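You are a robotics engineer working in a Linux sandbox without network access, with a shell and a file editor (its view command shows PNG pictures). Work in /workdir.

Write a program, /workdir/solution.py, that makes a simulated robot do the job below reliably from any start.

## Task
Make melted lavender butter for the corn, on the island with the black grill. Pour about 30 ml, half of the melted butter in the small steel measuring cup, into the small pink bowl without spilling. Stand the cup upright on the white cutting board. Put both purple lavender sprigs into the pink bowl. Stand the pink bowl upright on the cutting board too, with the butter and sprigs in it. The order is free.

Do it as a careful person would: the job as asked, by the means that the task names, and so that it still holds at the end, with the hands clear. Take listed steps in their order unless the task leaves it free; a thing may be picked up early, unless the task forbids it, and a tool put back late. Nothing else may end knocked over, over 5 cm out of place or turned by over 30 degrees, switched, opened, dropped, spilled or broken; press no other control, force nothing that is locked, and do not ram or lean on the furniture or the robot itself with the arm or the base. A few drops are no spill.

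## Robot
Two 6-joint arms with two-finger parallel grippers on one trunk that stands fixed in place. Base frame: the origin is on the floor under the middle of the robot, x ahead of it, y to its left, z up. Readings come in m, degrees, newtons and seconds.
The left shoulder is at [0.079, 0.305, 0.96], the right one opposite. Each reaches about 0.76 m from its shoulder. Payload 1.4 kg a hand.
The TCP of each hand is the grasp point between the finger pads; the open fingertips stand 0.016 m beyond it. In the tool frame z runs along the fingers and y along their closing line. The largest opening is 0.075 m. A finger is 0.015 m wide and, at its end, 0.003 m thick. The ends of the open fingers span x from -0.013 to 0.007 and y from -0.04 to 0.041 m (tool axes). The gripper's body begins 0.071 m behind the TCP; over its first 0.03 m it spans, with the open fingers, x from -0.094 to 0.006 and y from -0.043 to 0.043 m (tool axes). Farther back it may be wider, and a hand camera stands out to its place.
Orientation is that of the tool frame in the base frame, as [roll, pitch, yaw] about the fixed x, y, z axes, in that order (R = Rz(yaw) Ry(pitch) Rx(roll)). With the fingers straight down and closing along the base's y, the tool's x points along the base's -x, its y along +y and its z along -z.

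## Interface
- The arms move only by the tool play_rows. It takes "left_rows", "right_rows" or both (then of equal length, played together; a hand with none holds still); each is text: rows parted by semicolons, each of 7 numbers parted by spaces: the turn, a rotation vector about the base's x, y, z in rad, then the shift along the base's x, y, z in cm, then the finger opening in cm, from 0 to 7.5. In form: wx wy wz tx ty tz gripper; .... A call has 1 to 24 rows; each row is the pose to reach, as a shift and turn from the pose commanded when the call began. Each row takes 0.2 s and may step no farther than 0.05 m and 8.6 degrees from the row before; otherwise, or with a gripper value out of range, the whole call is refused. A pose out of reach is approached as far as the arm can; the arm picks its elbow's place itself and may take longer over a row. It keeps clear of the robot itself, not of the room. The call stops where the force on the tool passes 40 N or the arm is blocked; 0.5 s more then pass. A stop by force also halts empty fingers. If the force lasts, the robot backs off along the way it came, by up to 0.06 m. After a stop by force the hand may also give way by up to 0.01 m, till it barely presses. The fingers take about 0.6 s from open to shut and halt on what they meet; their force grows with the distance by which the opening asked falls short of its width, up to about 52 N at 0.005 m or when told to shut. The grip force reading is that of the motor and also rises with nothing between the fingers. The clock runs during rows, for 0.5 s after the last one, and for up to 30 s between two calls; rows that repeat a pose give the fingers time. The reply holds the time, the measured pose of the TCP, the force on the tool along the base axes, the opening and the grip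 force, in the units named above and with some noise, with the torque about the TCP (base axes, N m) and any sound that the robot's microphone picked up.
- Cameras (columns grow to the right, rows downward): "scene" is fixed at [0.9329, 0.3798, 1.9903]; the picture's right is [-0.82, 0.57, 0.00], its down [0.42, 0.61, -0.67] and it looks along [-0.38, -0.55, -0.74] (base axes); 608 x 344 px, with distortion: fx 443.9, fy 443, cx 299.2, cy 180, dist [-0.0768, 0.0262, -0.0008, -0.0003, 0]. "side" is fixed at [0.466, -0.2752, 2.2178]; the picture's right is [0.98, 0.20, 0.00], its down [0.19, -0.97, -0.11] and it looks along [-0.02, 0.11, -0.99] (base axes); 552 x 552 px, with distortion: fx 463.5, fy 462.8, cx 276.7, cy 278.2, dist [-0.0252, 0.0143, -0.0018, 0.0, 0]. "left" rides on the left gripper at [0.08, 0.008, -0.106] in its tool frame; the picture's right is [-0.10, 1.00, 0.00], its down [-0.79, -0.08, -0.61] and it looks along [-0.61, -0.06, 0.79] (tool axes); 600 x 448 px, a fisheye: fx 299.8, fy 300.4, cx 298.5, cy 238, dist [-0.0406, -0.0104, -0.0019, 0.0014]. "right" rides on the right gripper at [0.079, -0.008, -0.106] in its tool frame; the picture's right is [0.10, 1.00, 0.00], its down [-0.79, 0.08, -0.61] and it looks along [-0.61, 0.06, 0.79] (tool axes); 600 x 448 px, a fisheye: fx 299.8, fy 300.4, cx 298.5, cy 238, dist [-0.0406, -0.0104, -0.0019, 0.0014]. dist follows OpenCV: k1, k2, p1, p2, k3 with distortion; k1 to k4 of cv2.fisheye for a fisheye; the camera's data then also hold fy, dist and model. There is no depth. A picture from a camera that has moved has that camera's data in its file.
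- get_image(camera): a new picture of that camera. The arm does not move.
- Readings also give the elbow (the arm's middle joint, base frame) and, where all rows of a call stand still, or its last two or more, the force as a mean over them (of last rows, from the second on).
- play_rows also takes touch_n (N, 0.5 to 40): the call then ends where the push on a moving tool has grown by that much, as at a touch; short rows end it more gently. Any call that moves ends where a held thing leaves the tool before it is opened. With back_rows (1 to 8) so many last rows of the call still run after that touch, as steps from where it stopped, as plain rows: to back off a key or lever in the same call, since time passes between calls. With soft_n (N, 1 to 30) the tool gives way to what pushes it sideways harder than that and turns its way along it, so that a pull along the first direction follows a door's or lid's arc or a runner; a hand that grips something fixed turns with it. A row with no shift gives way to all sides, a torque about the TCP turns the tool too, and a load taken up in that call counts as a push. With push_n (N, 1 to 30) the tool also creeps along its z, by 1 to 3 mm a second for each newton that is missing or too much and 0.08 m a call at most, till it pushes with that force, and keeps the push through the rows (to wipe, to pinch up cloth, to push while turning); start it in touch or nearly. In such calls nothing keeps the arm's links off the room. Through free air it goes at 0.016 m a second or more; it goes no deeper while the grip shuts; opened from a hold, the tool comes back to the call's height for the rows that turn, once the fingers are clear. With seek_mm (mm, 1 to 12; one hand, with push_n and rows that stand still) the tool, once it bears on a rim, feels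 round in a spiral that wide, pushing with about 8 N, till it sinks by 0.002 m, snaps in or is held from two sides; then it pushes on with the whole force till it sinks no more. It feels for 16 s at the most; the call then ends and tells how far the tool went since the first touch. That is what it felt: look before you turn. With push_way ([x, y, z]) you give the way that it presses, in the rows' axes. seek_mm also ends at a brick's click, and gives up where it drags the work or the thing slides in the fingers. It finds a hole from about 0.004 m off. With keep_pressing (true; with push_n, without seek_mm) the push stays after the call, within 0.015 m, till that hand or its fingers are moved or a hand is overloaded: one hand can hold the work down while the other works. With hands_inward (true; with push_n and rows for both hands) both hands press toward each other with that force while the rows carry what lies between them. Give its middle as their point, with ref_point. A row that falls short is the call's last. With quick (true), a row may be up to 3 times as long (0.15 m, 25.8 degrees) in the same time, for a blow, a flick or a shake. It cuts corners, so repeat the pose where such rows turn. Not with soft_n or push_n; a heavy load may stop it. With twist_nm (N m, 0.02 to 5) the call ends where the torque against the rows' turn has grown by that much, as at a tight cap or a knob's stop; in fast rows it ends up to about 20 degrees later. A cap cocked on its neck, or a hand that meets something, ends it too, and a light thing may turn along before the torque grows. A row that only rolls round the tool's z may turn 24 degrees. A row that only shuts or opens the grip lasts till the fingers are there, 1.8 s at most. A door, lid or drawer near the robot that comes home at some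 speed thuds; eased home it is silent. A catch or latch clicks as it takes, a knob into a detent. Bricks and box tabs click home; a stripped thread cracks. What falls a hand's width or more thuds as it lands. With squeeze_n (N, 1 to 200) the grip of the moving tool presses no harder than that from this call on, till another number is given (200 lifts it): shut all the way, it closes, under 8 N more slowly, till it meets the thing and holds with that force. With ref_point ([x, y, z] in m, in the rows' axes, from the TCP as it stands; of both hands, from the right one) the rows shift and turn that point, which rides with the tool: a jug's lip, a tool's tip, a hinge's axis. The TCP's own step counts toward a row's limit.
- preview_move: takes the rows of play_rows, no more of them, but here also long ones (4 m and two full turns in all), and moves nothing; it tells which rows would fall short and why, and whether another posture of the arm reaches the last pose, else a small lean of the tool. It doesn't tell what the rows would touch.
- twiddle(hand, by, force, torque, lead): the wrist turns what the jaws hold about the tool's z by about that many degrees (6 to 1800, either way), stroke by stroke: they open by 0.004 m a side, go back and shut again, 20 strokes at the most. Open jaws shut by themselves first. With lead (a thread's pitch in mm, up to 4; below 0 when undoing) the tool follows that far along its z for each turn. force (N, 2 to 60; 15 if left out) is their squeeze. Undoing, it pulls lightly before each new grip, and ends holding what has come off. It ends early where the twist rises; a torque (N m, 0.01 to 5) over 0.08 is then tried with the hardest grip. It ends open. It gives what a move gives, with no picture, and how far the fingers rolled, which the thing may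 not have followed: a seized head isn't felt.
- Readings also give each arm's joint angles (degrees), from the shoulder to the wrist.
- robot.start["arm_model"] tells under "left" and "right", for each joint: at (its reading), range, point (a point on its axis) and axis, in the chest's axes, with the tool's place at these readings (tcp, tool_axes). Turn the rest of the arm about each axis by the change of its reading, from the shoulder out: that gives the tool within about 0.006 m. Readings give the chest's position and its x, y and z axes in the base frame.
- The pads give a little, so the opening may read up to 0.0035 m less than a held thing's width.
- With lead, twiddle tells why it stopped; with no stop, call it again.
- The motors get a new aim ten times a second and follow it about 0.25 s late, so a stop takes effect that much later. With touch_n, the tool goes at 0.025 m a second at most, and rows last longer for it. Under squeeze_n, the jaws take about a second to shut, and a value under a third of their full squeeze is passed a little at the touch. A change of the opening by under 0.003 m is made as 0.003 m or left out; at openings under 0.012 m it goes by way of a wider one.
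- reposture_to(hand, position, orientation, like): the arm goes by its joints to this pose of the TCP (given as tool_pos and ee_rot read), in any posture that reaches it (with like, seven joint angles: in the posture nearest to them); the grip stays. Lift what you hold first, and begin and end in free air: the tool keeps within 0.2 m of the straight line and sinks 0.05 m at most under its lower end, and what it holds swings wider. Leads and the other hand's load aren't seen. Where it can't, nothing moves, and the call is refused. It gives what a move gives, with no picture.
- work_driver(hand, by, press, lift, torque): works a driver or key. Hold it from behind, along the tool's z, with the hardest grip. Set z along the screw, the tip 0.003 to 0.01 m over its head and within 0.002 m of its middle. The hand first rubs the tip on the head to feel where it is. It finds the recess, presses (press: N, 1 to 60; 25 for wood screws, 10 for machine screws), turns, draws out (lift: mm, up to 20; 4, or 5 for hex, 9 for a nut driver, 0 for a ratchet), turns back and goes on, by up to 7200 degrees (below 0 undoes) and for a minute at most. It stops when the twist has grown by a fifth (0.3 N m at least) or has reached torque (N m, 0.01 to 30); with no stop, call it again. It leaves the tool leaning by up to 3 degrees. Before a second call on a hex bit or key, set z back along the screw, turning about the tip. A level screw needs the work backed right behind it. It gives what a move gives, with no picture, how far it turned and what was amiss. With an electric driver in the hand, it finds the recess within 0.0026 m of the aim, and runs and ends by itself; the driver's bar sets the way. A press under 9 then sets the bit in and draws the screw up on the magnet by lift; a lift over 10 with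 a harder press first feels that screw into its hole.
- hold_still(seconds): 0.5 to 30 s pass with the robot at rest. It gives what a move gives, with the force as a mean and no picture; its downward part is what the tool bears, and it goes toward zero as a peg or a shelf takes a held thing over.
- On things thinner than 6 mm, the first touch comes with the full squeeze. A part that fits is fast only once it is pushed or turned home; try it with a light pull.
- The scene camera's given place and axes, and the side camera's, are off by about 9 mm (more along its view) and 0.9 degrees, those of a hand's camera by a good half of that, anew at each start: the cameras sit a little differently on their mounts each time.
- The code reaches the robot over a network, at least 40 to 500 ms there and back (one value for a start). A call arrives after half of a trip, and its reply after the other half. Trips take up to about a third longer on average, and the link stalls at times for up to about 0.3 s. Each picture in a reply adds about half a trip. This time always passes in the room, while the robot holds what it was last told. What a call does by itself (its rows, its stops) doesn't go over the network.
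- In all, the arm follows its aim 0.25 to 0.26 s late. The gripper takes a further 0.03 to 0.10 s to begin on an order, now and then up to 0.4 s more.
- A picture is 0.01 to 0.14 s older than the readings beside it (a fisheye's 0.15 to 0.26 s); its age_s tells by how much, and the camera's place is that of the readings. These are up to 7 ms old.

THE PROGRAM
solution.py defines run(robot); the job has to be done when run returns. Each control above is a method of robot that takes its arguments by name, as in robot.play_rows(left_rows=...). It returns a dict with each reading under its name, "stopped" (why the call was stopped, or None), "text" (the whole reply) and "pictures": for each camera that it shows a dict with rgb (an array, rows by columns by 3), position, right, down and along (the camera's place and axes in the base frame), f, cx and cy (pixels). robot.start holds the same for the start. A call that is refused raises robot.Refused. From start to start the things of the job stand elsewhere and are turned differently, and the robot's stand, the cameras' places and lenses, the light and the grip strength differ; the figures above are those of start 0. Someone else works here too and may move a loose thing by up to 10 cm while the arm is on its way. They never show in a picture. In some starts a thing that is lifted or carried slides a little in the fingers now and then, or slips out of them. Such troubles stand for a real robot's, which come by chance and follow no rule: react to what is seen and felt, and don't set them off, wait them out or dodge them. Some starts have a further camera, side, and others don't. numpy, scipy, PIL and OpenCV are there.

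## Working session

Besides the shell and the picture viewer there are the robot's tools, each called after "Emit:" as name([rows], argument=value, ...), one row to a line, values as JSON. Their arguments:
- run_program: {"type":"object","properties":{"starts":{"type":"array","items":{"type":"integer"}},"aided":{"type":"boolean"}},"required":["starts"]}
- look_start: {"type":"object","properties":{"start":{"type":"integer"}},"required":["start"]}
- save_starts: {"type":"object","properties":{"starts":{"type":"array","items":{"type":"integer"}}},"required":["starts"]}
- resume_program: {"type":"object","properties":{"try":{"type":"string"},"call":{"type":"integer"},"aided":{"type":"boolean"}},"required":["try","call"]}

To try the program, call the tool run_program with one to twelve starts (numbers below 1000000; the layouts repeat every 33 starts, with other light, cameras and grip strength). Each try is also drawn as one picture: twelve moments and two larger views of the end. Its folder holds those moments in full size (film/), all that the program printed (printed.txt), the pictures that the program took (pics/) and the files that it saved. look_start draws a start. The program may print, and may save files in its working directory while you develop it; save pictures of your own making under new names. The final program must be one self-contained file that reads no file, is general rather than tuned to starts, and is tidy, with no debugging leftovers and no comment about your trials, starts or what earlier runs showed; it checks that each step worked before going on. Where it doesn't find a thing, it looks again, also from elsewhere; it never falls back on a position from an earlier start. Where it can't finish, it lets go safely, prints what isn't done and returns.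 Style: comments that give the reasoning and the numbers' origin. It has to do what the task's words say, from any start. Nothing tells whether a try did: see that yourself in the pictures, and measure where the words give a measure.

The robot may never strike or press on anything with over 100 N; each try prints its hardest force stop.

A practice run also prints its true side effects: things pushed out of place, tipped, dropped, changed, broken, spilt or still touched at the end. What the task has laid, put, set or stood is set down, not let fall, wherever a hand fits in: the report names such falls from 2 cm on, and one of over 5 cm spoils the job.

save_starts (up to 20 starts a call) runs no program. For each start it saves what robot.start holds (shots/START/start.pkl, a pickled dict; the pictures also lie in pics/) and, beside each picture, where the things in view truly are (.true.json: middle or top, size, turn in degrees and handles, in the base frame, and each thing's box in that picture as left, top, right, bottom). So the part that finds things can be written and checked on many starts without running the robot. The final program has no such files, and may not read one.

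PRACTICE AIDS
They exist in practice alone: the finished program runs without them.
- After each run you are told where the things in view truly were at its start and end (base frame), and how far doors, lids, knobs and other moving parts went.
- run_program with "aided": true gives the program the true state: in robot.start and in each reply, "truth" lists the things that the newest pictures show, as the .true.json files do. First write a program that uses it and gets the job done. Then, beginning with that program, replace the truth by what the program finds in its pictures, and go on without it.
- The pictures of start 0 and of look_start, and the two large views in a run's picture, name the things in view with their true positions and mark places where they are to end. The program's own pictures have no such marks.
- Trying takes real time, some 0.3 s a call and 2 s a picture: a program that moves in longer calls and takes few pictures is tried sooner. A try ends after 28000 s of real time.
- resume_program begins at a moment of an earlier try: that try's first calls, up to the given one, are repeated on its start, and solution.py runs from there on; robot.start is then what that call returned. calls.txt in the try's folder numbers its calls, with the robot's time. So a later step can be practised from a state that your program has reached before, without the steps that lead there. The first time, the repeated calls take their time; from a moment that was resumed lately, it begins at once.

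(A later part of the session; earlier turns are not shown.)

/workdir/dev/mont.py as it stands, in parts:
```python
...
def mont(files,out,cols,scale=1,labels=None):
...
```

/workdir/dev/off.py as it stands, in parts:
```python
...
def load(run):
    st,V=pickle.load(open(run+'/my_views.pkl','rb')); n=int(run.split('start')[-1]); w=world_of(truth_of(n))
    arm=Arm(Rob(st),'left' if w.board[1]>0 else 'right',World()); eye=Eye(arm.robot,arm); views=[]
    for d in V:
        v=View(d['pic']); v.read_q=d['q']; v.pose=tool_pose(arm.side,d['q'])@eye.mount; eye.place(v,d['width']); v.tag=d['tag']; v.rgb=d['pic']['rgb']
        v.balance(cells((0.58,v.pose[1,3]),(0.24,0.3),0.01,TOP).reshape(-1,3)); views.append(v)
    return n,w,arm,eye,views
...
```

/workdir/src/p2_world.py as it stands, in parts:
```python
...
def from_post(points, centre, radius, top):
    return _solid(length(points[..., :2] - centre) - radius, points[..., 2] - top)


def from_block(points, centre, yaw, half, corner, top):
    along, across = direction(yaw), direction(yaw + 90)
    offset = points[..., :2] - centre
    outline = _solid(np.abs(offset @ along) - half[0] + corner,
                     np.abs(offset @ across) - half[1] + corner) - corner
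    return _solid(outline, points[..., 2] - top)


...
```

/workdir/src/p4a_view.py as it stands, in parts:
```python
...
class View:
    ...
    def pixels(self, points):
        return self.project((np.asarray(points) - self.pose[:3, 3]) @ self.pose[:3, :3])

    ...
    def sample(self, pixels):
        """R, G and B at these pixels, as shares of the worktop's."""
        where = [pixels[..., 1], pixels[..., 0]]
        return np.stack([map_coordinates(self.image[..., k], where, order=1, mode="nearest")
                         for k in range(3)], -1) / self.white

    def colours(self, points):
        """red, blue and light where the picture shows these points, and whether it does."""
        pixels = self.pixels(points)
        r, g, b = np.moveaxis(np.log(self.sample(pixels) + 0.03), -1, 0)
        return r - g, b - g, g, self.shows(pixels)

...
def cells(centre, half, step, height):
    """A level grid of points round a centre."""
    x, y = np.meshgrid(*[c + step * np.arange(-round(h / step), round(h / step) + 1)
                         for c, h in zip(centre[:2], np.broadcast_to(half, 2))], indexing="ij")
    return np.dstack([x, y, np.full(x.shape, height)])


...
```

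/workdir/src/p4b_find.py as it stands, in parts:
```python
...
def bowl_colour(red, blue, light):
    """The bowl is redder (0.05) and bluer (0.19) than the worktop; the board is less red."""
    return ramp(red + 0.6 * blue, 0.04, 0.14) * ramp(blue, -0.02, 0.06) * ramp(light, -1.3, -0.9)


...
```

```bash
cd /workdir && cat src/p4b_find.py src/p4c_eye.py src/p5_plans.py
```

```text
# ---------------------------------------------------------------------------------------------
# Finding things in a picture.
# ---------------------------------------------------------------------------------------------
def ramp(values, low, high):
    return np.clip((values - low) / (high - low), 0, 1)


def butter_colour(red, blue, light):
    """Butter has hardly any blue (-1 and less); the steel wall above it mirrors it (-0.6)."""
    return ramp(-blue, 0.25, 0.55) * ramp(red, 0.0, 0.08)


def bowl_colour(red, blue, light):
    """The bowl is redder (0.05) and bluer (0.19) than the worktop; the board is less red."""
    return ramp(red + 0.6 * blue, 0.04, 0.14) * ramp(blue, -0.02, 0.06) * ramp(light, -1.3, -0.9)


class Rim:
    """What a vessel's rim looks like: a level circle with a colour inside it.

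    alone: how much it counts against a place that the colour goes on outside the circle.
    """

    def __init__(self, radius, height, colour, alone, strength):
        self.radius, self.height, self.colour = radius, height, colour
        self.alone, self.strength = alone, strength

    def search(self, view, foot, within, slack):
        """The place of the vessel's foot at which the colour best ends in a circle, if any.

        It looks up to within (m) to the sides of foot, and up to slack above and below.
        """
        step, band = self.radius / 16, 0.16 * self.radius
        out = length(cells((0, 0), self.radius + band, step, 0)) - self.radius
        found = []
        for rise in np.linspace(-slack, slack, 1 + 2 * int(np.ceil(np.sqrt(slack / 0.008)))):
            points = cells(foot, within + self.radius + band, step, foot[2] + rise + self.height)
            *colours, seen = view.colours(points)
            match = self.colour(*colours)
            inner, share = mean_under(match, seen, (out < 0) & (out > -band))
            outer, _ = mean_under(match, seen, (out > 0) & (out < band))
            middle, _ = mean_under(np.maximum(match, butter_colour(*colours)), seen, out < 0)
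            rating = (inner - self.alone * outer) * middle * ramp(share, 0.2, 0.6)
            rating[length(points[..., :2] - foot[:2]) > within] = 0
            best = np.unravel_index(np.argmax(rating), rating.shape)
            found.append((rating[best], points[best] - [0, 0, self.height]))
        rating, place = max(found, key=lambda f: f[0])
        return place if rating > 0.2 else None

    def refine(self, view, foot, slack):
        """Fits the circle to edges. Gives the foot's place and the share of the rim that fits."""
        outward = ring(1, 0, 90)
        circle = foot + self.radius * outward + [0, 0, self.height]
        moved = np.zeros(3)
        for reach in (5, 3, 2):
            pixels, across, strong = view.edges(circle + moved, outward, reach, self.strength)

            def misses(move):
                return ((view.pixels(circle + move) - pixels) * across).sum(1)[strong > 0.1]

            moved = robust_fit(misses, moved, (0.02, 0.02, slack), reach / 3, 3)
        return foot + moved, (np.abs(misses(moved)) < 1.2).sum() / len(circle)

    def find(self, view, foot, within, slack=0.008, needed=0.35):
        place = self.search(view, foot, within, slack)
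        if place is None:
            return None
        place, share = self.refine(view, place, slack + 0.001)
        return place if share >= needed else None


BOWL_RIM = Rim(BOWL_RADIUS, BOWL_HEIGHT - 0.0004, bowl_colour, 1,
               lambda red, blue, light: 3 * red + 2.5 * blue + np.abs(light) * 0.6 + light * 0.2)
CUP_RIM = Rim(CUP_INSIDE, CUP_HEIGHT - 0.001, butter_colour, 1.8,
              lambda red, blue, light: 0.6 * red - blue + 0.3 * light)


def find_board(views, near, within, yaws, step):
    """x, y and yaw of the rectangle that is paler and greener than what lies round it."""
    points = cells(near, np.add(within, 0.32), step, BOARD_TOP)
    total = count = 0
    for view in views:
        red, blue, light, seen = view.colours(points)
        seen &= light > -0.6    # what is darker is an arm or a thing in front of it
        # The board is less red (-0.05) and bluer (0.09) than the worktop.
        total = total + seen * ramp(0.5 * blue - red, 0.02, 0.07) * ramp(-red, -0.01, 0.02)
        count = count + seen
    match, kernel, found = total / np.maximum(count, 1), cells((0, 0), 0.33, step, 0), []
    for yaw in yaws:
        inside = inside_board(kernel, (0, 0, yaw))
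        inner, share = mean_under(match, count > 0, (inside > 0) & (inside < 0.025))
        outer, _ = mean_under(match, count > 0, (inside < 0) & (inside > -0.025))
        rating = (inner - outer) * np.sqrt(np.maximum(share, 0))
        rating[(np.abs(points[..., :2] - near[:2]) > within).any(-1)] = 0
        best = np.unravel_index(np.argmax(rating), rating.shape)
        found.append((rating[best], np.r_[points[best][:2], yaw]))
    rating, board = max(found, key=lambda f: f[0])
    return board if rating > 0.2 else None


def board_edges(view, board):
    """Points on the board's outline (in its own frame), their pixels and the way across them."""
    outward = np.repeat([(1, 0, 0), (-1, 0, 0), (0, 1, 0), (0, -1, 0)], 12, 0)
    along = np.tile(np.linspace(-0.85, 0.85, 12), 4)[:, None] * outward[:, [1, 0, 2]]
    points, pose = (outward + along) * [*BOARD_HALF, 0], board_pose(board)
    pixels, across, strong = view.edges(apply(pose, points), outward @ pose[:3, :3].T, 6,
                                        lambda red, blue, light: 2 * blue - 3 * red + light)
    some = (strong > 0.08) & (view.sample(pixels - 3 * across)[:, 1] > 0.7)
    return points[some], pixels[some], across[some]


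def find_fingertips(views, expected):
    """The pixels of the two fingertips, from pictures that were taken with the same opening."""
    # The fingers are black in all pictures, while the worktop passes behind them in some.
    brightest = np.max([view.image[..., 1] / view.white[1] for view in views], 0)
    tips = []
    for column, row in np.round(expected).astype(int):
        fine = cv2.resize(brightest[row - 45:row + 75, column - 45:column + 45], None, fx=4, fy=4)
        _, labels = cv2.connectedComponents((fine < 0.55).astype(np.uint8))
        if not labels[-1].any():
            return None
        rows, columns = np.nonzero(labels == np.argmax(np.bincount(labels[-1])[1:]) + 1)
        end = rows < rows.min() + 6
        if rows.min() == 0 or np.ptp(columns[end]) > 50:
            return None
        tips.append((np.array([columns[end].mean(), rows.min() - 0.5]) - 1.5) / 4
                    + [column - 45, row - 45])
    return np.array(tips)


def standing_colour(red, blue, light):
    """What is neither worktop, board, bowl nor a shadow on them."""
    return (light < -1.15) | (blue < -0.2) | (red > 0.2) | ((blue > 0.3) & (light < -0.3))


def find_heights(views, points, least):
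    """How high things stand on each cell of a grid on the worktop.

    A cell is built up as long as nearly all views that show the point above it show a thing
    there, and no fewer than least do.
    """
    heights, standing = np.zeros(points.shape[:2]), np.ones(points.shape[:2], bool)
    for level in np.arange(0.01, 0.2, 0.02):
        votes = count = 0
        for view in views:
            *colours, seen = view.colours(points + [0, 0, level])
            votes, count = votes + (seen & standing_colour(*colours)), count + seen
        standing &= (votes >= least) & (votes >= 0.8 * count)
        heights[standing] = level + 0.01
    return heights


# ---------------------------------------------------------------------------------------------
# The hand's camera.
# ---------------------------------------------------------------------------------------------
def fingertips(opening):
    """The middles of the edges with which the fingers end, on the camera's side."""
    return np.array([(0.005, sign * (opening / 2 + 0.0015), FINGERTIP) for sign in (-1, 1)])


class Eye:
    def __init__(self, robot, arm):
        self.robot, self.arm = robot, arm
        self.picture = robot.start["pictures"][arm.name]
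        self.given_mount = inverse(arm.read_pose) @ View(self.picture).pose     # on the tool
        self.mount, self.seat = self.given_mount, np.zeros(6)
        self.white = np.ones(3)

    def place(self, view, opening, load=None):
        """Blanks out the gripper and its load in a view."""
        balls = hand_balls(opening)
        to_camera = inverse(self.mount)
        corners = np.r_[np.eye(3), -np.eye(3)]
        fingers = balls[balls[:, 2] > -0.08]
        parts = [(to_camera, fingers[fingers[:, 1] * sign > 0]) for sign in (-1, 1)]
        parts.append((to_camera, np.array([(x, y, z, 0.004) for x in (0.004, -0.09)
                                           for y in (-0.05, 0.05) for z in (-0.068, -0.15)])))
        if load is not None:
            parts.append((to_camera @ load.pose, load.balls[length(load.balls[:, :2]) < 0.075]))
        for pose, part in parts:
            view.hide(apply(pose, (part[:, None, :3] + part[:, None, 3:] * corners).reshape(-1, 3)))
        return view

    def look(self):
        # A picture is up to 0.26 s old, and the arm has to have been at rest by then.
        self.arm.wait(0.5)
        view = View(self.robot.get_image(camera=self.arm.name)["pictures"][self.arm.name])
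        view.read_q, view.pose = self.arm.read_q, self.arm.pose @ self.mount
        self.place(view, self.arm.width, self.arm.load)
        view.white = self.white
        if view.balance(cells((0.58, view.pose[1, 3]), (0.24, 0.3), 0.01, TOP).reshape(-1, 3)):
            self.white = view.white
        return view

    def viewpoints(self, wanted, distances, count=30000):
        """Random joint angles, clear of everything, from which all the wanted points are seen."""
        arm, target = self.arm, np.mean(wanted, 0)
        swing, tilt, lean, roll, far, across, up = arm.random.uniform(
            (-25, -5, -30, -130, distances[0], -0.5, -0.7), (25, 65, 30, 130, distances[1], 0.5, 0),
            (count, 7)).T
        ahead = heading(target - shoulder(arm.side))
        cameras = (turn("z", ahead + swing) @ turn("y", -tilt)
                   @ turn("x", lean) @ turn("z", roll) @ FINGERS_DOWN @ self.mount)
        ray = np.c_[across, up, np.ones(count)]
        ray = (cameras[:, :3, :3] @ (ray / length(ray)[:, None])[..., None])[..., 0]
        cameras[:, :3, 3] = target - far[:, None] * ray
        q = arm.solve(cameras @ inverse(self.mount))
        blank = self.place(View(self.picture), arm.opening, arm.load)
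        # Under 35 degrees above the worktop, rims are too flat to be measured well.
        some = (blank.shows(blank.project(apply(inverse(cameras), wanted))).all(1)
                & (-ray[:, 2] > np.sin(np.radians(33))) & (arm.reach_left(q) > 4)
                & (np.abs(arm.side * q[:, 0] - ahead) < 40))
        return q[some][arm.room(q[some], load=arm.load) > 0.02]

    def calibrate(self, views, tips, sightings, board=None):
        """Finds the joints' offsets and the camera's seat, and corrects the views by them.

        They are what makes all views agree on where each thing is, and the fingertips appear
        where they do. sightings: (view, rim, middle of the rim in the camera's frame).
        Gives the median miss, which is under 1 if all is as expected.
        """
        arm = self.arm
        rims = list(dict.fromkeys(rim for _, rim, _ in sightings))
        which = np.array([rims.index(rim) for _, rim, _ in sightings])
        where = [views.index(view) for view, _, _ in sightings]
        seen = np.array([middle for _, _, middle in sightings])
        read_q = np.array([view.read_q for view in views])
        edges = [] if board is None else [board_edges(view, board) for view in views]
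        board = np.zeros(3) if board is None else board

        def residuals(values):
            mount = self.given_mount @ small_pose(values[6:12])
            to_camera = inverse(tool_pose(arm.side, read_q + values[:6]) @ mount)
            middles = np.c_[values[15:].reshape(-1, 2), [TOP + rim.height for rim in rims]]
            expected = apply(to_camera[where], middles[which, None])[:, 0]
            # Slack in the joints leaves 1.5 mm, and 0.6 pixels of a rim's size tell its distance.
            misses = [(expected * (length(seen) / length(expected))[:, None] - seen) / 0.0015,
                      np.log(length(expected) / length(seen)) / length(seen)
                      * [500 * rims[k].radius for k in which]]
            for pose, (points, pixels, across) in zip(to_camera, edges):
                points = apply(pose @ board_pose(board + values[12:15]), points)
                misses.append(((views[0].project(points) - pixels) * across).sum(1) / 2)
            if tips is not None:
                misses.append(2 * (views[0].project(apply(inverse(mount), fingertips(OPEN))) - tips))
            return np.concatenate([miss.ravel() for miss in misses])

        places = np.array([apply(view.pose, [middle])[0, :2] for view, _, middle in sightings])
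        values = np.r_[arm.offsets, self.seat, 0, 0, 0,
                       np.ravel([np.median(places[which == k], 0) for k in range(len(rims))])]
        # The errors that the robot's description names: degrees for joints, m and degrees for
        # the camera's seat. The places of the things are free.
        priors = np.r_[1, 1, 1.5, 2.5, 2.5, 2.5, 0.005, 0.005, 0.012, 0.5, 0.5, 0.5, 0.1, 0.1, 10,
                       [10] * 2 * len(rims)]
        for scale in (30, 8, 2) if not edges else (4, 1.5):
            values = robust_fit(residuals, values, priors, scale, 4)
        arm.offsets, self.seat = values[:6], values[6:12]
        self.mount = self.given_mount @ small_pose(self.seat)
        for view in views:
            view.pose = tool_pose(arm.side, view.read_q + arm.offsets) @ self.mount
        self.values = values
        return np.median(np.abs(residuals(values)))


def spread_out(candidates, start, count):
    """So many of these joint angles as differ most, in an order that keeps the ways short."""
    chosen = [candidates[np.argmin(length(candidates - start))]]
    while len(chosen) < count:
        apart = length((candidates[:, None] - np.array(chosen)) * [2, 1, 1, 1, 1.3, 0.5]).min(1)
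        chosen.append(candidates[np.argmax(apart)])
    tour = [start]
    while chosen:
        tour.append(chosen.pop(np.argmin(length(np.array(chosen) - tour[-1]))))
    return tour[1:]


# ---------------------------------------------------------------------------------------------
# Choosing grasps. Cup and bowl are both wider than the gripper opens, so each is pinched by its
# wall, with one finger inside, well above the butter. The pads then bear the weight's torque by
# pressure, not by friction, and the grasp is free to go round the rim to where the arm reaches.
# ---------------------------------------------------------------------------------------------
STRADDLE = 0.034        # the opening with which the fingers go down on both sides of a wall
SHUT = 0.004            # about what they stand open on it
HOVER = 0.045           # from above the rim to the grasp
AMPLE = 0.028           # more room than this makes a plan no better
TILTS = np.array([25, 45, 58, 70])      # a pour is checked at these tilts of the cup


def wall_grasps(radius, height, slope, around, pitch, facing):
    """Poses of the tool that pinch a vessel's wall, in the vessel's frame.

    around: where on the rim; pitch: the turn about the closing line, which is free;
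    facing: 0 or 180, the side on which the camera is.
    """
    return (turn("z", around) @ shift(radius, 0, height) @ turn("y", slope)
            @ turn("z", facing + 90) @ turn("y", -pitch) @ FINGERS_DOWN)


def hover_over(grasp, vessel, slope, height=HOVER):
    """The pose from which the fingers come down along the wall."""
    outward = grasp[..., :2, 3] - vessel[:2, 3]
    outward = outward / length(outward)[..., None] * height * np.tan(np.radians(slope))
    return shift(outward[..., 0], outward[..., 1], height) @ grasp


def pouring_pose(bowl, spout, towards, tilt):
    """The cup's pose when it pours over the point spout of its rim, towards a heading.

    The lip stays over the bowl's middle, as low as the cup's foot allows over the bowl's rim.
    """
    over_rim = np.interp(tilt, [0, 25, 45, 60], [0.07, 0.048, 0.028, 0.018])
    return (shift(bowl[0, 3], bowl[1, 3], bowl[2, 3] + BOWL_HEIGHT + over_rim) @ turn("z", towards)
            @ turn("y", tilt) @ shift(-CUP_INSIDE, 0, -CUP_HEIGHT) @ turn("z", -spout))


def best_pours(arm, held, bowl):
    """The ways to pour with the cup so held (its pose in the tool's frame), the best first."""
    pinch = heading(inverse(held)[:2, 3])
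    spout, towards = grid(np.arange(-180, 180, 15), np.arange(-180, 180, 15))
    # The butter must run neither over the fingers nor along the handle.
    some = (np.abs(wrap(spout - pinch)) >= 95) & (np.abs(spout) >= 75)
    spout, towards = spout[some], towards[some]
    q = arm.solve(pouring_pose(bowl, spout[:, None], towards[:, None], TILTS) @ inverse(held))
    some = arm.reach_left(q).min(1) > 2
    spout, towards, q = spout[some], towards[some], q[some]
    room = arm.room(q, SHUT, Load(held, CUP_BALLS), load_touches=("bowl",)).min(1, initial=1)
    foot = apply(pouring_pose(bowl, spout[:, None], 0, TILTS), CUP_BALLS[-8:, :3])
    room = np.minimum(room, from_wall(foot, bowl, BOWL_WALL).min((1, 2), initial=1) - 0.007)
    score = np.minimum(room, AMPLE) + 0.00004 * np.abs(wrap(spout - pinch))
    order = np.argsort(-score)
    return spout[order], towards[order], room[order]


def best_places(arm, held, balls, radius, avoid=None):
    """Poses on the board at which a vessel so held can be stood, the best first."""
    world = arm.world
    across, along, yaw = grid(np.arange(-0.12, 0.121, 0.015), np.arange(-0.21, 0.211, 0.035),
                              np.arange(-180, 180, 15))
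    places = (shift(*world.board[:2], BOARD_TOP) @ turn("z", world.board[2]) @ shift(across, along)
              @ turn("z", yaw))
    inside = inside_board(places[:, :3, 3], world.board) - radius
    q = arm.solve(shift(z=np.array([0.0, 0.03]))[None] @ (places @ inverse(held))[:, None])
    some = (inside > 0.015) & (arm.reach_left(q).min(1) > 2)
    places, inside, q = places[some], inside[some], q[some]
    room = np.minimum(arm.room(q, SHUT, Load(held, balls), load_touches=("top",)).min(1, initial=1),
                      arm.room(q[:, 0], STRADDLE))
    score = np.minimum(room, AMPLE) + 0.4 * np.minimum(inside, 0.04)
    order = np.argsort(-score)
    return places[order], room[order], inside[order]


def sprig_grasps(along, pitch, lean, facing):
    """Poses of the tool, in a sprig's frame, whose lowest corner is level with its underside."""
    poses = turn("x", lean) @ turn("z", facing) @ turn("y", -pitch) @ FINGERS_DOWN
    corners = apply(poses, [(-0.008, 0, FINGERTIP), (0.007, 0, FINGERTIP)])
    lowest = np.take_along_axis(corners, corners[..., 2].argmin(-1)[..., None, None], -2)[..., 0, :]
    tip = np.where(np.abs(pitch)[..., None] < 8, corners.mean(-2), lowest)
    return shift(along - tip[..., 0], -tip[..., 1], -0.004 - lowest[..., 2]) @ poses
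```

```bash
cd /workdir && cat dev/lib.py dev/feas.py dev/off.py dev/exp2.py solution.py dev/mont.py; ls runs
```

```text
import glob,os,sys,json,pickle,time
ROOT='/workdir'
for _f in sorted(glob.glob(ROOT+'/src/p*.py')):
    exec(compile(open(_f).read(),_f,'exec'))
np.set_printoptions(precision=4,suppress=True,linewidth=170)
def truth_of(s):
    th={}
    for f in glob.glob(f'{ROOT}/shots/{s}/pics/*.true.json'):
        for t in json.load(open(f))['things']: th[(t['name'],tuple(t.get('centre',t.get('top'))))]=t
    return list(th.values())
def world_of(truth):
    g=lambda n:[t for t in truth if t['name']==n]
    w=World(); B=np.array(g('cutting board')[0].get('top',g('cutting board')[0].get('centre')))[:2]
    w.board=np.r_[B,-0.5]; w.grill=np.r_[B+[-0.174,0.53],0]
    w.posts=[np.r_[B+[-0.191,-0.207],0.03,1.045],np.r_[B+[-0.1,-0.34],0.055,1.045]]
    c=g('measuring cup')[0]; w.cup=shift(*c['centre'][:2],c['foot_top_z'][0])@turn('z',c['yaw'])@shift(-0.0435)
    b=g('small bowl')[0]; w.bowl=shift(*b['centre'][:2],b['foot_top_z'][0])
    w.sprigs=[shift(*t['centre'])@turn('z',t['yaw']) for t in g('lavender sprig')]
    return w
def snap(arm,name,cams=None):
    out={'q':arm.read_q,'T':arm.read_pose,'width':arm.width,'hand':arm.name,'offsets':arm.offsets,'load':None if arm.load is None else arm.load.pose}
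    for c in cams or [arm.name]:
        r=arm.robot.get_image(camera=c); out[c]=r['pictures'][c]
        if r.get('truth'): out.setdefault('truth',[]).extend(r['truth'])
        cv2.imwrite(f'my_{name}_{c}.png',out[c]['rgb'][...,::-1])
    pickle.dump(out,open(f'my_{name}.pkl','wb'))
    cup=[t for t in out.get('truth',[]) if t['name']=='measuring cup']
    print(name,'t',arm.reply['t'],'w',arm.width,'F',arm.reply[arm.name+'_ft_force'],'cup',[{k:v for k,v in c.items() if k not in('name','size','handles')} for c in cup[:1]],[ (k,v) for k,v in arm.reply.items() if 'sound' in k or 'hear' in k])
    return out
LOG=[]
_play=Arm.play
def _logged(self,poses,**o):
    a0=self.solve(self.aim); r0=self.read_q; s=_play(self,poses,**o)
    LOG.append(dict(a0=a0,r0=r0,path=self.solve(np.array(poses)),r1=self.read_q,stopped=s,o=o,load=None if self.load is None else len(self.load.balls),side=self.side)); pickle.dump(LOG,open('my_log.pkl','wb')); return s
Arm.play=_logged
from lib import *
class FakeRobot:
    def __init__(s,n): s.start=pickle.load(open(f'{ROOT}/shots/{n}/start.pkl','rb'))
def setup(n):
    w=world_of(truth_of(n)); hand='left' if w.board[1]>0.2 else 'right'
    return w,Arm(FakeRobot(n),hand,w)
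if __name__=='__main__':
  for n in range(33):
    t0=time.time(); w,arm=setup(n); cup=w.cup
    around,pitch,facing=grid(np.arange(-180,180,15),[10,20,30,40,50],[0,180])
    G=wall_grasps(0.037,CUP_HEIGHT-0.006,0,around,pitch,facing); T=cup@G
    q=arm.solve(np.stack([T,hover_over(T,cup,0)],1))
    room=arm.room(q,STRADDLE,tips_touch=('cup',)).min(1)
    ks=np.where(room>0.008)[0]; w.cup=None; res=[]
    for k in ks:
        held=inverse(G[k]); sp,tw,r=best_pours(arm,held,w.bowl)
        if not len(r) or r[0]<0.008: continue
        pl,r2,ins=best_places(arm,held,CUP_BALLS,0.039)
        if not len(r2): continue
        res.append((min(room[k],r[0],r2[0]),k,sp[0],tw[0],room[k],r[0],r2[0],ins[0]))
    res.sort(reverse=True)
    f=heading(cup[:2,3]-shoulder(arm.side)[:2])
    if res:
        m,k,sp,tw,a,b,c,ins=res[0]
        print(n,len(ks),sum(r[0]>0.01 for r in res),f'handle rel {wrap(heading(cup[:2,0])-f):.0f} pinch rel {wrap(around[k]+heading(cup[:2,0])-f):.0f} pitch {pitch[k]} spout-pinch {wrap(sp-around[k]):.0f} towards {tw}',np.round([a,b,c,ins],3),f'{time.time()-t0:.1f}s')
    else: print(n,len(ks),'NONE')
from feas import *
from mont import mont
class Rob:
    def __init__(s,st): s.start=st
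def load(run):
    st,V=pickle.load(open(run+'/my_views.pkl','rb')); n=int(run.split('start')[-1]); w=world_of(truth_of(n))
    arm=Arm(Rob(st),'left' if w.board[1]>0 else 'right',World()); eye=Eye(arm.robot,arm); views=[]
    for d in V:
        v=View(d['pic']); v.read_q=d['q']; v.pose=tool_pose(arm.side,d['q'])@eye.mount; eye.place(v,d['width']); v.tag=d['tag']; v.rgb=d['pic']['rgb']
        v.balance(cells((0.58,v.pose[1,3]),(0.24,0.3),0.01,TOP).reshape(-1,3)); views.append(v)
    return n,w,arm,eye,views
def calib(run,verbose=True):
    n,w,arm,eye,views=load(run); S=[v for v in views if v.tag=='survey']; t0=time.time()
    tips=find_fingertips(S,S[0].project(apply(inverse(eye.mount),fingertips(arm.width))))
    near={BOWL_RIM:w.bowl[:3,3]+[0.02,-0.02,0],CUP_RIM:w.cup[:3,3]+[0.02,-0.02,0]}
    board=None
    for it,(slack,needed) in enumerate(((0.032,0.15),(0.008,0.35),(0,0))):
        if it<2:
            sights=[]
            for v in S:
                for rim in near:
                    f=rim.find(v,near[rim],0.15,slack,needed)
                    if f is not None: sights.append((v,rim,apply(inverse(v.pose),[f+[0,0,rim.height]])[0]))
        if it: board=find_board(S,w.board+0.02,0.1,np.arange(-5,5.1,1),0.004)
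        med=eye.calibrate(S,tips,sights,board)
        places=dict(zip(dict.fromkeys(r for _,r,_ in sights),eye.values[15:].reshape(-1,2)))
        if verbose and it: print(n,len(sights),f'{med:.2f}',np.round(arm.offsets,1),np.round(eye.values[6:12]*[1000,1000,1000,1,1,1],1),np.round(1000*(places[BOWL_RIM]-w.bowl[:2,3])),np.round(1000*(places[CUP_RIM]-w.cup[:2,3])),np.round((board-w.board)*[1000,1000,1]),np.round(eye.values[12:15]*[1000,1000,1],1),f'{time.time()-t0:.1f}s')
    for v in views: v.pose=tool_pose(arm.side,v.read_q+arm.offsets)@eye.mount
    if verbose:
      for rr in near:
        E=np.array([apply(v.pose,[m])[0]-np.r_[places[r],TOP+r.height] for v,r,m in sights if r is rr]); print('    z',np.round(1000*E[:,2]),end='')
      print(' edges',[len(board_edges(v,board)[0]) for v in S])
    return n,w,arm,eye,views,places
if __name__=='__main__':
    A={}
    for run in sorted(glob.glob(ROOT+'/runs/011_*')):
        if os.path.exists(run+'/my_views.pkl'):
            n,w,arm,eye,views,places=calib(run); A[n]=(w,arm.side,arm.offsets,eye.mount,views,places[BOWL_RIM],places[CUP_RIM])
    pickle.dump(A,open('/tmp/cal.pkl','wb'))
import sys; sys.path.insert(0,'/workdir/dev')
from lib import *
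def show(arm,tag):
    print('   ',tag,'t',arm.reply['t'],'z',arm.pose[:3,3],'aim',arm.aim[:3,3],'read',arm.read_pose[:3,3],'F',arm.reply['right_ft_force'],'w',arm.width,arm.reply['stopped'])
def tr(o,name): return [{k:v for k,v in c.items() if k not in('name','size','handles')} for c in o['truth'] if c['name']==name]
def press(arm,n=3,rows=4):
    arm.play([arm.aim]*rows,push_n=n,push_way=[0,0,-1]); print(arm.reply['text'][:400]); arm.aim=arm.read_pose
def run(robot):
    w=world_of(robot.start['truth']); arm=Arm(robot,'right',w); arm.offsets=np.array([0.5,-0.3,0.7,-0.4,0.9,-0.4])
    cup=w.cup
    G=wall_grasps(0.037,CUP_HEIGHT-0.006,0,np.array([-45]),np.array([40]),np.array([0]))[0]; T=cup@G
    sp,tw=135,135; held=inverse(G); w.cup=None; place=best_places(arm,held,CUP_BALLS,0.039)[0][0]; w.cup=cup
    arm.opening=STRADDLE; arm.go(arm.solve(hover_over(T,cup,0))); arm.settle(hover_over(T,cup,0))
    arm.slide(T); arm.settle(T); arm.grip(0)
    held=inverse(arm.pose)@cup; arm.load=Load(held,CUP_BALLS); w.cup=None
    arm.slide(shift(z=0.03)@arm.pose); arm.wait(0.5); snap(arm,'03lift')
    arm.follow(arm.way_with_vessel(pouring_pose(w.bowl,sp,tw,25)),STEADY)
    last=25
    for tilt in (45,57,25):
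        P=pouring_pose(w.bowl,sp,tw,np.linspace(last,tilt,12))@inverse(held); last=tilt
        arm.follow(arm.solve(P),(0.005,1.5))
        for k in range(6 if tilt==57 else 1): arm.wait(2); snap(arm,f'1{tilt}{k}')
    arm.follow(arm.way_with_vessel(shift(z=0.02)@place),STEADY); snap(arm,'20above'); show(arm,'above')
    for k in range(2): press(arm); show(arm,'press'); snap(arm,f'21set{k}')
    arm.grip(STRADDLE); arm.load=None; snap(arm,'22open'); show(arm,'open')
    w.cup=place
    arm.slide(shift(z=0.02)@arm.pose@shift(z=-0.03)); snap(arm,'23up')
    for i,s in enumerate(w.sprigs[::-1]):
        along,pitch,lean,facing=grid([[0.0],[-0.02]][i],np.arange(-40,41,10),np.arange(-30,31,10),[0,180])
        G=sprig_grasps(along,pitch,lean,facing); T=s@G
        room=arm.room(arm.solve(np.stack([T,shift(z=0.03)@T],1)),0.024,tips_touch=('top',)).min(1)
        k=np.argmax(np.minimum(room,0.015)-0.0002*np.abs(lean)-0.00005*np.abs(pitch-10)); print(along[k],pitch[k],lean[k],facing[k],room[k])
        arm.opening=0.024; arm.go(arm.solve(shift(z=0.035)@T[k])); arm.settle(shift(z=0.035)@T[k]); snap(arm,f'3{i}0hover')
        arm.slide(shift(z=0.008)@T[k]); arm.settle(shift(z=0.008)@T[k]); show(arm,'low'); snap(arm,f'3{i}1low')
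        press(arm); show(arm,'press'); print(T[k][:3,3]); o=snap(arm,f'3{i}2touch'); print(tr(o,'lavender sprig'))
        arm.grip(0,squeeze_n=15); show(arm,'shut'); o=snap(arm,f'3{i}3shut'); print(tr(o,'lavender sprig'))
        held=inverse(arm.pose)@s; arm.load=Load(held,SPRIG_BALLS)
        arm.slide(shift(z=0.04)@arm.pose); show(arm,'lift'); o=snap(arm,f'3{i}4lift'); print(tr(o,'lavender sprig'))
        yaw,tilt,roll=grid(np.arange(-180,180,15),[-10,0,10],np.arange(-40,41,10))
        D=shift(*w.bowl[:2,3],TOP+0.046)@turn('z',yaw)@turn('y',tilt)@turn('x',roll)@inverse(held)
        room=arm.room(arm.solve(np.stack([D,shift(z=0.05)@D],1)),0.02).min(1); k=np.argmax(room); print(yaw[k],tilt[k],roll[k],room[k])
        arm.go(arm.solve(shift(z=0.05)@D[k])); arm.settle(shift(z=0.05)@D[k]); snap(arm,f'3{i}5over')
        arm.slide(D[k]); arm.settle(D[k]); o=snap(arm,f'3{i}6in'); print(tr(o,'lavender sprig'))
        arm.grip(0.02); arm.load=None; o=snap(arm,f'3{i}7open'); print(tr(o,'lavender sprig'))
        arm.slide(shift(z=0.05)@arm.pose); o=snap(arm,f'3{i}8up'); print(tr(o,'lavender sprig'),tr(o,'small bowl'))
    ends=[t['yaw'] for t in o['truth'] if t['name']=='lavender sprig']
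    bowl=w.bowl
    around,pitch,facing=grid(np.arange(-180,180,15),[0,10,20,30,40,50],[0,180])
    G=wall_grasps(0.0675,BOWL_HEIGHT-0.014,BOWL_SLOPE,around,pitch,facing); T=bowl@G
    q=arm.solve(np.stack([T,hover_over(T,bowl,BOWL_SLOPE)],1))
    room=arm.room(q,STRADDLE,tips_touch=('bowl',)).min(1); w.bowl=None; res=[]
    for k in np.where(room>0.006)[0]:
        if any(abs(wrap(2*(around[k]-e)))<50 for e in ends): continue
        pl,r2,ins=best_places(arm,inverse(G[k]),BOWL_BALLS,0.05)
        if len(r2): res.append((min(room[k],r2[0])+0.2*min(ins[0],0.04),k,pl[0],r2[0],ins[0]))
    res.sort(key=lambda r:-r[0]); _,k,place,r2,ins=res[0]; w.bowl=bowl; print(len(res),around[k],pitch[k],facing[k],room[k],r2,ins)
    arm.opening=STRADDLE; arm.go(q[k,1]); arm.settle(hover_over(T[k],bowl,BOWL_SLOPE)); snap(arm,'40hover')
    arm.slide(T[k]); arm.settle(T[k]); snap(arm,'41down')
    arm.grip(0,squeeze_n=200); o=snap(arm,'42shut'); print(tr(o,'small bowl'))
    held=inverse(arm.pose)@bowl; arm.load=Load(held,BOWL_BALLS); w.bowl=None
    arm.slide(shift(z=0.035)@arm.pose); arm.wait(0.5); o=snap(arm,'43lift'); print(tr(o,'small bowl'),(arm.pose@held)[:3,2:].T)
    arm.follow(arm.way_with_vessel(shift(z=0.03)@place),STEADY); o=snap(arm,'44above'); print(tr(o,'small bowl'),(arm.pose@held)[:3,2:].T)
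    for k in range(2): press(arm); show(arm,'press'); o=snap(arm,f'45set{k}'); print(tr(o,'small bowl'),(arm.pose@held)[:3,2:].T)
    arm.grip(STRADDLE); arm.load=None; o=snap(arm,'46open'); print(tr(o,'small bowl'))
    arm.slide(shift(z=0.02)@arm.pose@shift(z=-0.03)); snap(arm,'47up')
import sys; sys.path.insert(0,'/workdir/dev')
from lib import *
def run(robot):
    st=robot.start; n=int(os.getcwd().split('start')[-1]); w=world_of(truth_of(n)); w.blanket=True
    arm=Arm(robot,'left' if w.board[1]>0 else 'right',w); eye=Eye(robot,arm); V=[]
    def look(tag):
        arm.wait(0.5); p=robot.get_image(camera=arm.name)['pictures'][arm.name]; V.append(dict(tag=tag,pic=p,q=arm.read_q,T=arm.read_pose,width=arm.width))
    q=eye.viewpoints(np.r_[apply(w.bowl,ring(0.09,0.074,8)),apply(w.cup,ring(0.06,0.05,8))],(0.22,0.42))
    for g in spread_out(q,arm.q,7): arm.go(g); look('survey')
    w.blanket=False
    q=eye.viewpoints(np.concatenate([apply(s,[(-0.07,0,0),(0.07,0,0)]) for s in w.sprigs]),(0.2,0.3))
    q=q[tool_pose(arm.side,q)[:,2,3]>1.0]
    for g in spread_out(q,arm.q,3): arm.go(g); look('sprigs')
    pickle.dump((st,V),open('my_views.pkl','wb'))
import sys,cv2,numpy as np
def mont(files,out,cols,scale=1,labels=None):
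    ims=[cv2.imread(f) if isinstance(f,str) else f for f in files]
    ims=[cv2.resize(i,None,fx=scale,fy=scale,interpolation=cv2.INTER_AREA if scale<1 else cv2.INTER_CUBIC) for i in ims]
    h=max(i.shape[0] for i in ims); w=max(i.shape[1] for i in ims)
    rows=(len(ims)+cols-1)//cols
    M=np.zeros((rows*h,cols*w,3),np.uint8)
    for k,i in enumerate(ims):
        r,c=divmod(k,cols); M[r*h:r*h+i.shape[0],c*w:c*w+i.shape[1]]=i
        if labels: cv2.putText(M,str(labels[k]),(c*w+3,r*h+14),0,0.5,(0,255,255),1)
    cv2.imwrite(out,M)
if __name__=='__main__':
    mont(sys.argv[4:],sys.argv[1],int(sys.argv[2]),float(sys.argv[3]),[f.split('/')[-1][:-4] if 'shots' not in f else f.split('/')[1] for f in sys.argv[4:]])
003_start2
004_start0
005_start0
006_start10
006_start12
006_start5
007_start1
008_start5
009_start5
010_start5
011_start0
011_start12
011_start16
011_start2
011_start21
011_start31
011_start7
011_start9
```

View /workdir/start0/pics/000_scene.png

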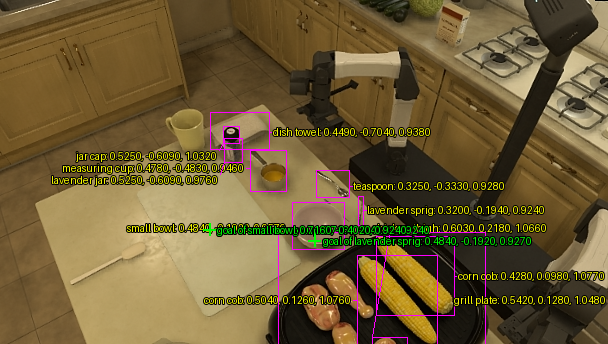

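```bash
cd /workdir/dev && ls /tmp/cal.pkl && cat > /tmp/v1.py <<'E'
import sys; sys.path.insert(0,'/workdir/dev')
from lib import *
from mont import mont
import __main__
A=pickle.load(open('/tmp/cal.pkl','rb'))
print(A.keys())
w,side,off,mount,views,b,c=A[0]
mont([v.rgb[...,::-1] for v in views[:10]],'/tmp/a.png',4,0.7)
E
python3 /tmp/v1.py
```

```text
/tmp/cal.pkl
dict_keys([0, 12, 16, 2, 21, 31, 7])
```

View /tmp/a.png

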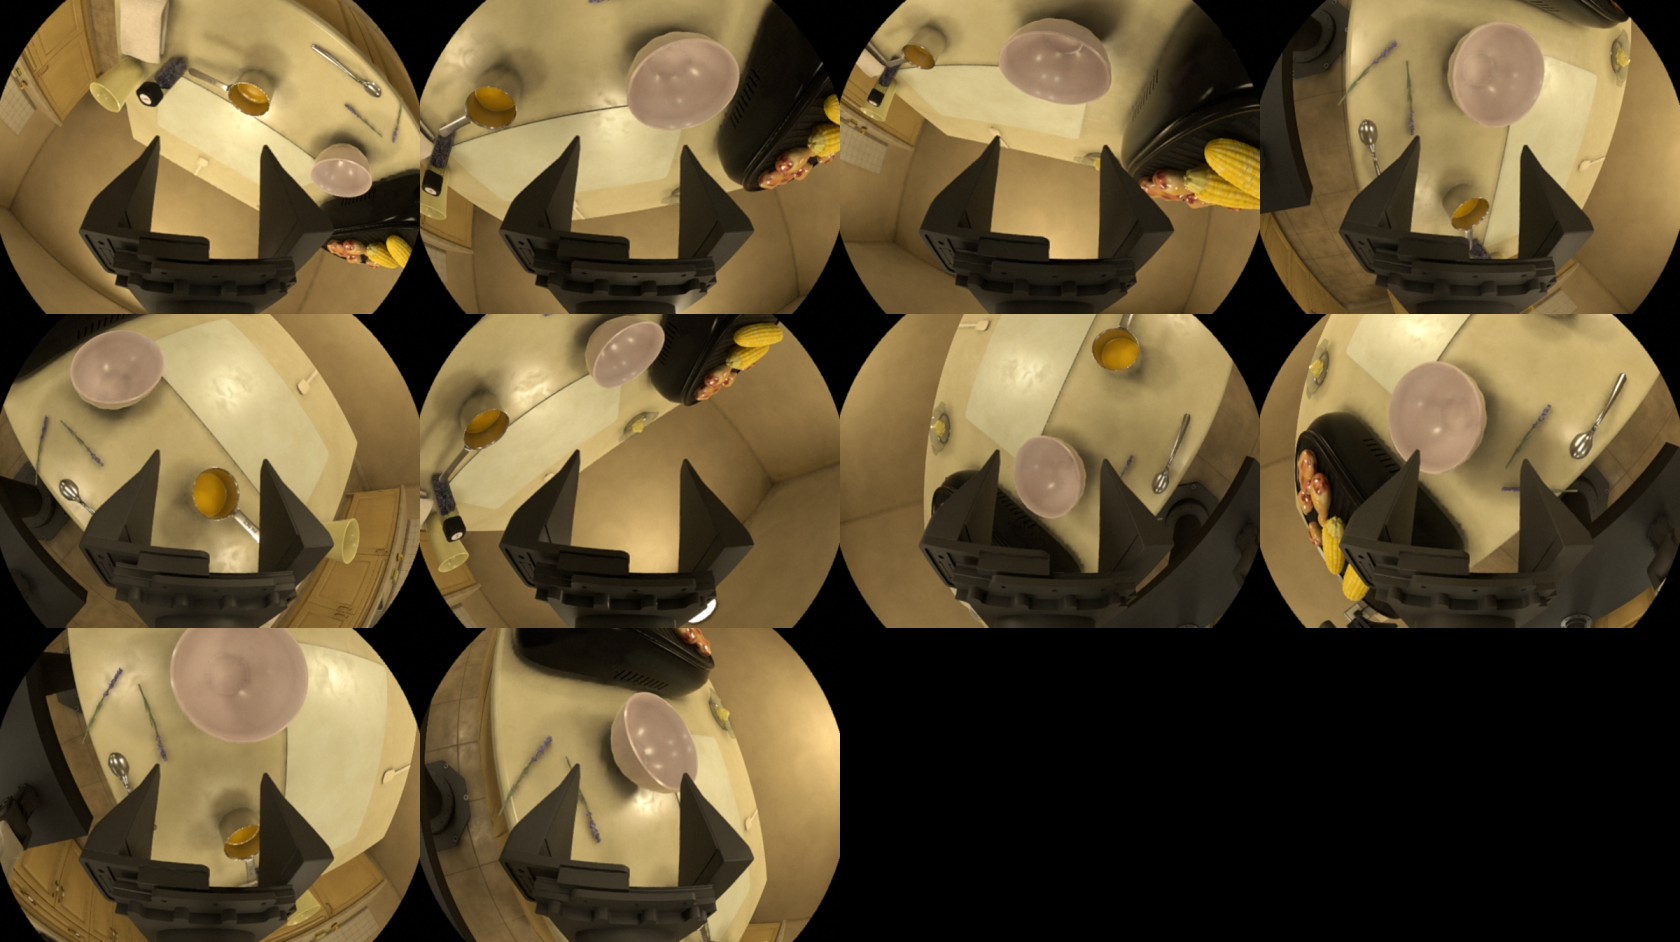

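```bash
cd /workdir/dev && cat > /tmp/v2.py <<'E'
import sys; sys.path.insert(0,'/workdir/dev')
from lib import *
from mont import mont
A=pickle.load(open('/tmp/cal.pkl','rb'))
ims=[]
def bare(red,blue,light): return (light>-1.0)&(np.abs(red)<0.1+0.06*(light<-0.3))&(blue>-0.22)&(blue<0.2)&(bowl_colour(red,blue,light)<0.5)
for n,(w,side,off,mount,views,b,c) in A.items():
    S=[v for v in views if v.tag=='survey']
    sh=(b-w.bowl[:2,3]) if n!=31 else (c-w.cup[:2,3])
    step=0.004; P=cells((0.55,w.board[1]+0.08),(0.36,0.6),step,TOP)
    cnt=0;vot=0;best=np.full(P.shape[:2],-9.);col=np.zeros(P.shape)
    for v in S:
        r,bl,l,seen=v.colours(P); ok=seen&bare(r,bl,l); cnt=cnt+seen; vot=vot+ok
        k=np.where(seen,l+3*ok,-9); m=k>best; best[m]=k[m]; col[m]=v.sample(v.pixels(P))[m]
    im=np.clip(col[...,::-1]*170,0,255).astype(np.uint8)
    im2=np.zeros_like(im); im2[cnt==0]=(90,0,0); im2[vot==1]=(120,120,120); im2[vot>1]=(255,255,255)
    g=from_block(P-np.r_[sh,0],w.grill[:2],0,GRILL_HALF,0.07,9); 
    for I in (im,im2):
        I[(np.abs(g)<step/2)]=(0,0,255)
        for p in w.posts: I[np.abs(from_post(P-np.r_[sh,0],p[:2],p[2],9))<step/2]=(0,0,255)
    ims+=[im[::-1,::-1],im2[::-1,::-1]]
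mont(ims,'/tmp/a.png',4,1.4)
E
python3 /tmp/v2.py
```

```text
(no output)
```

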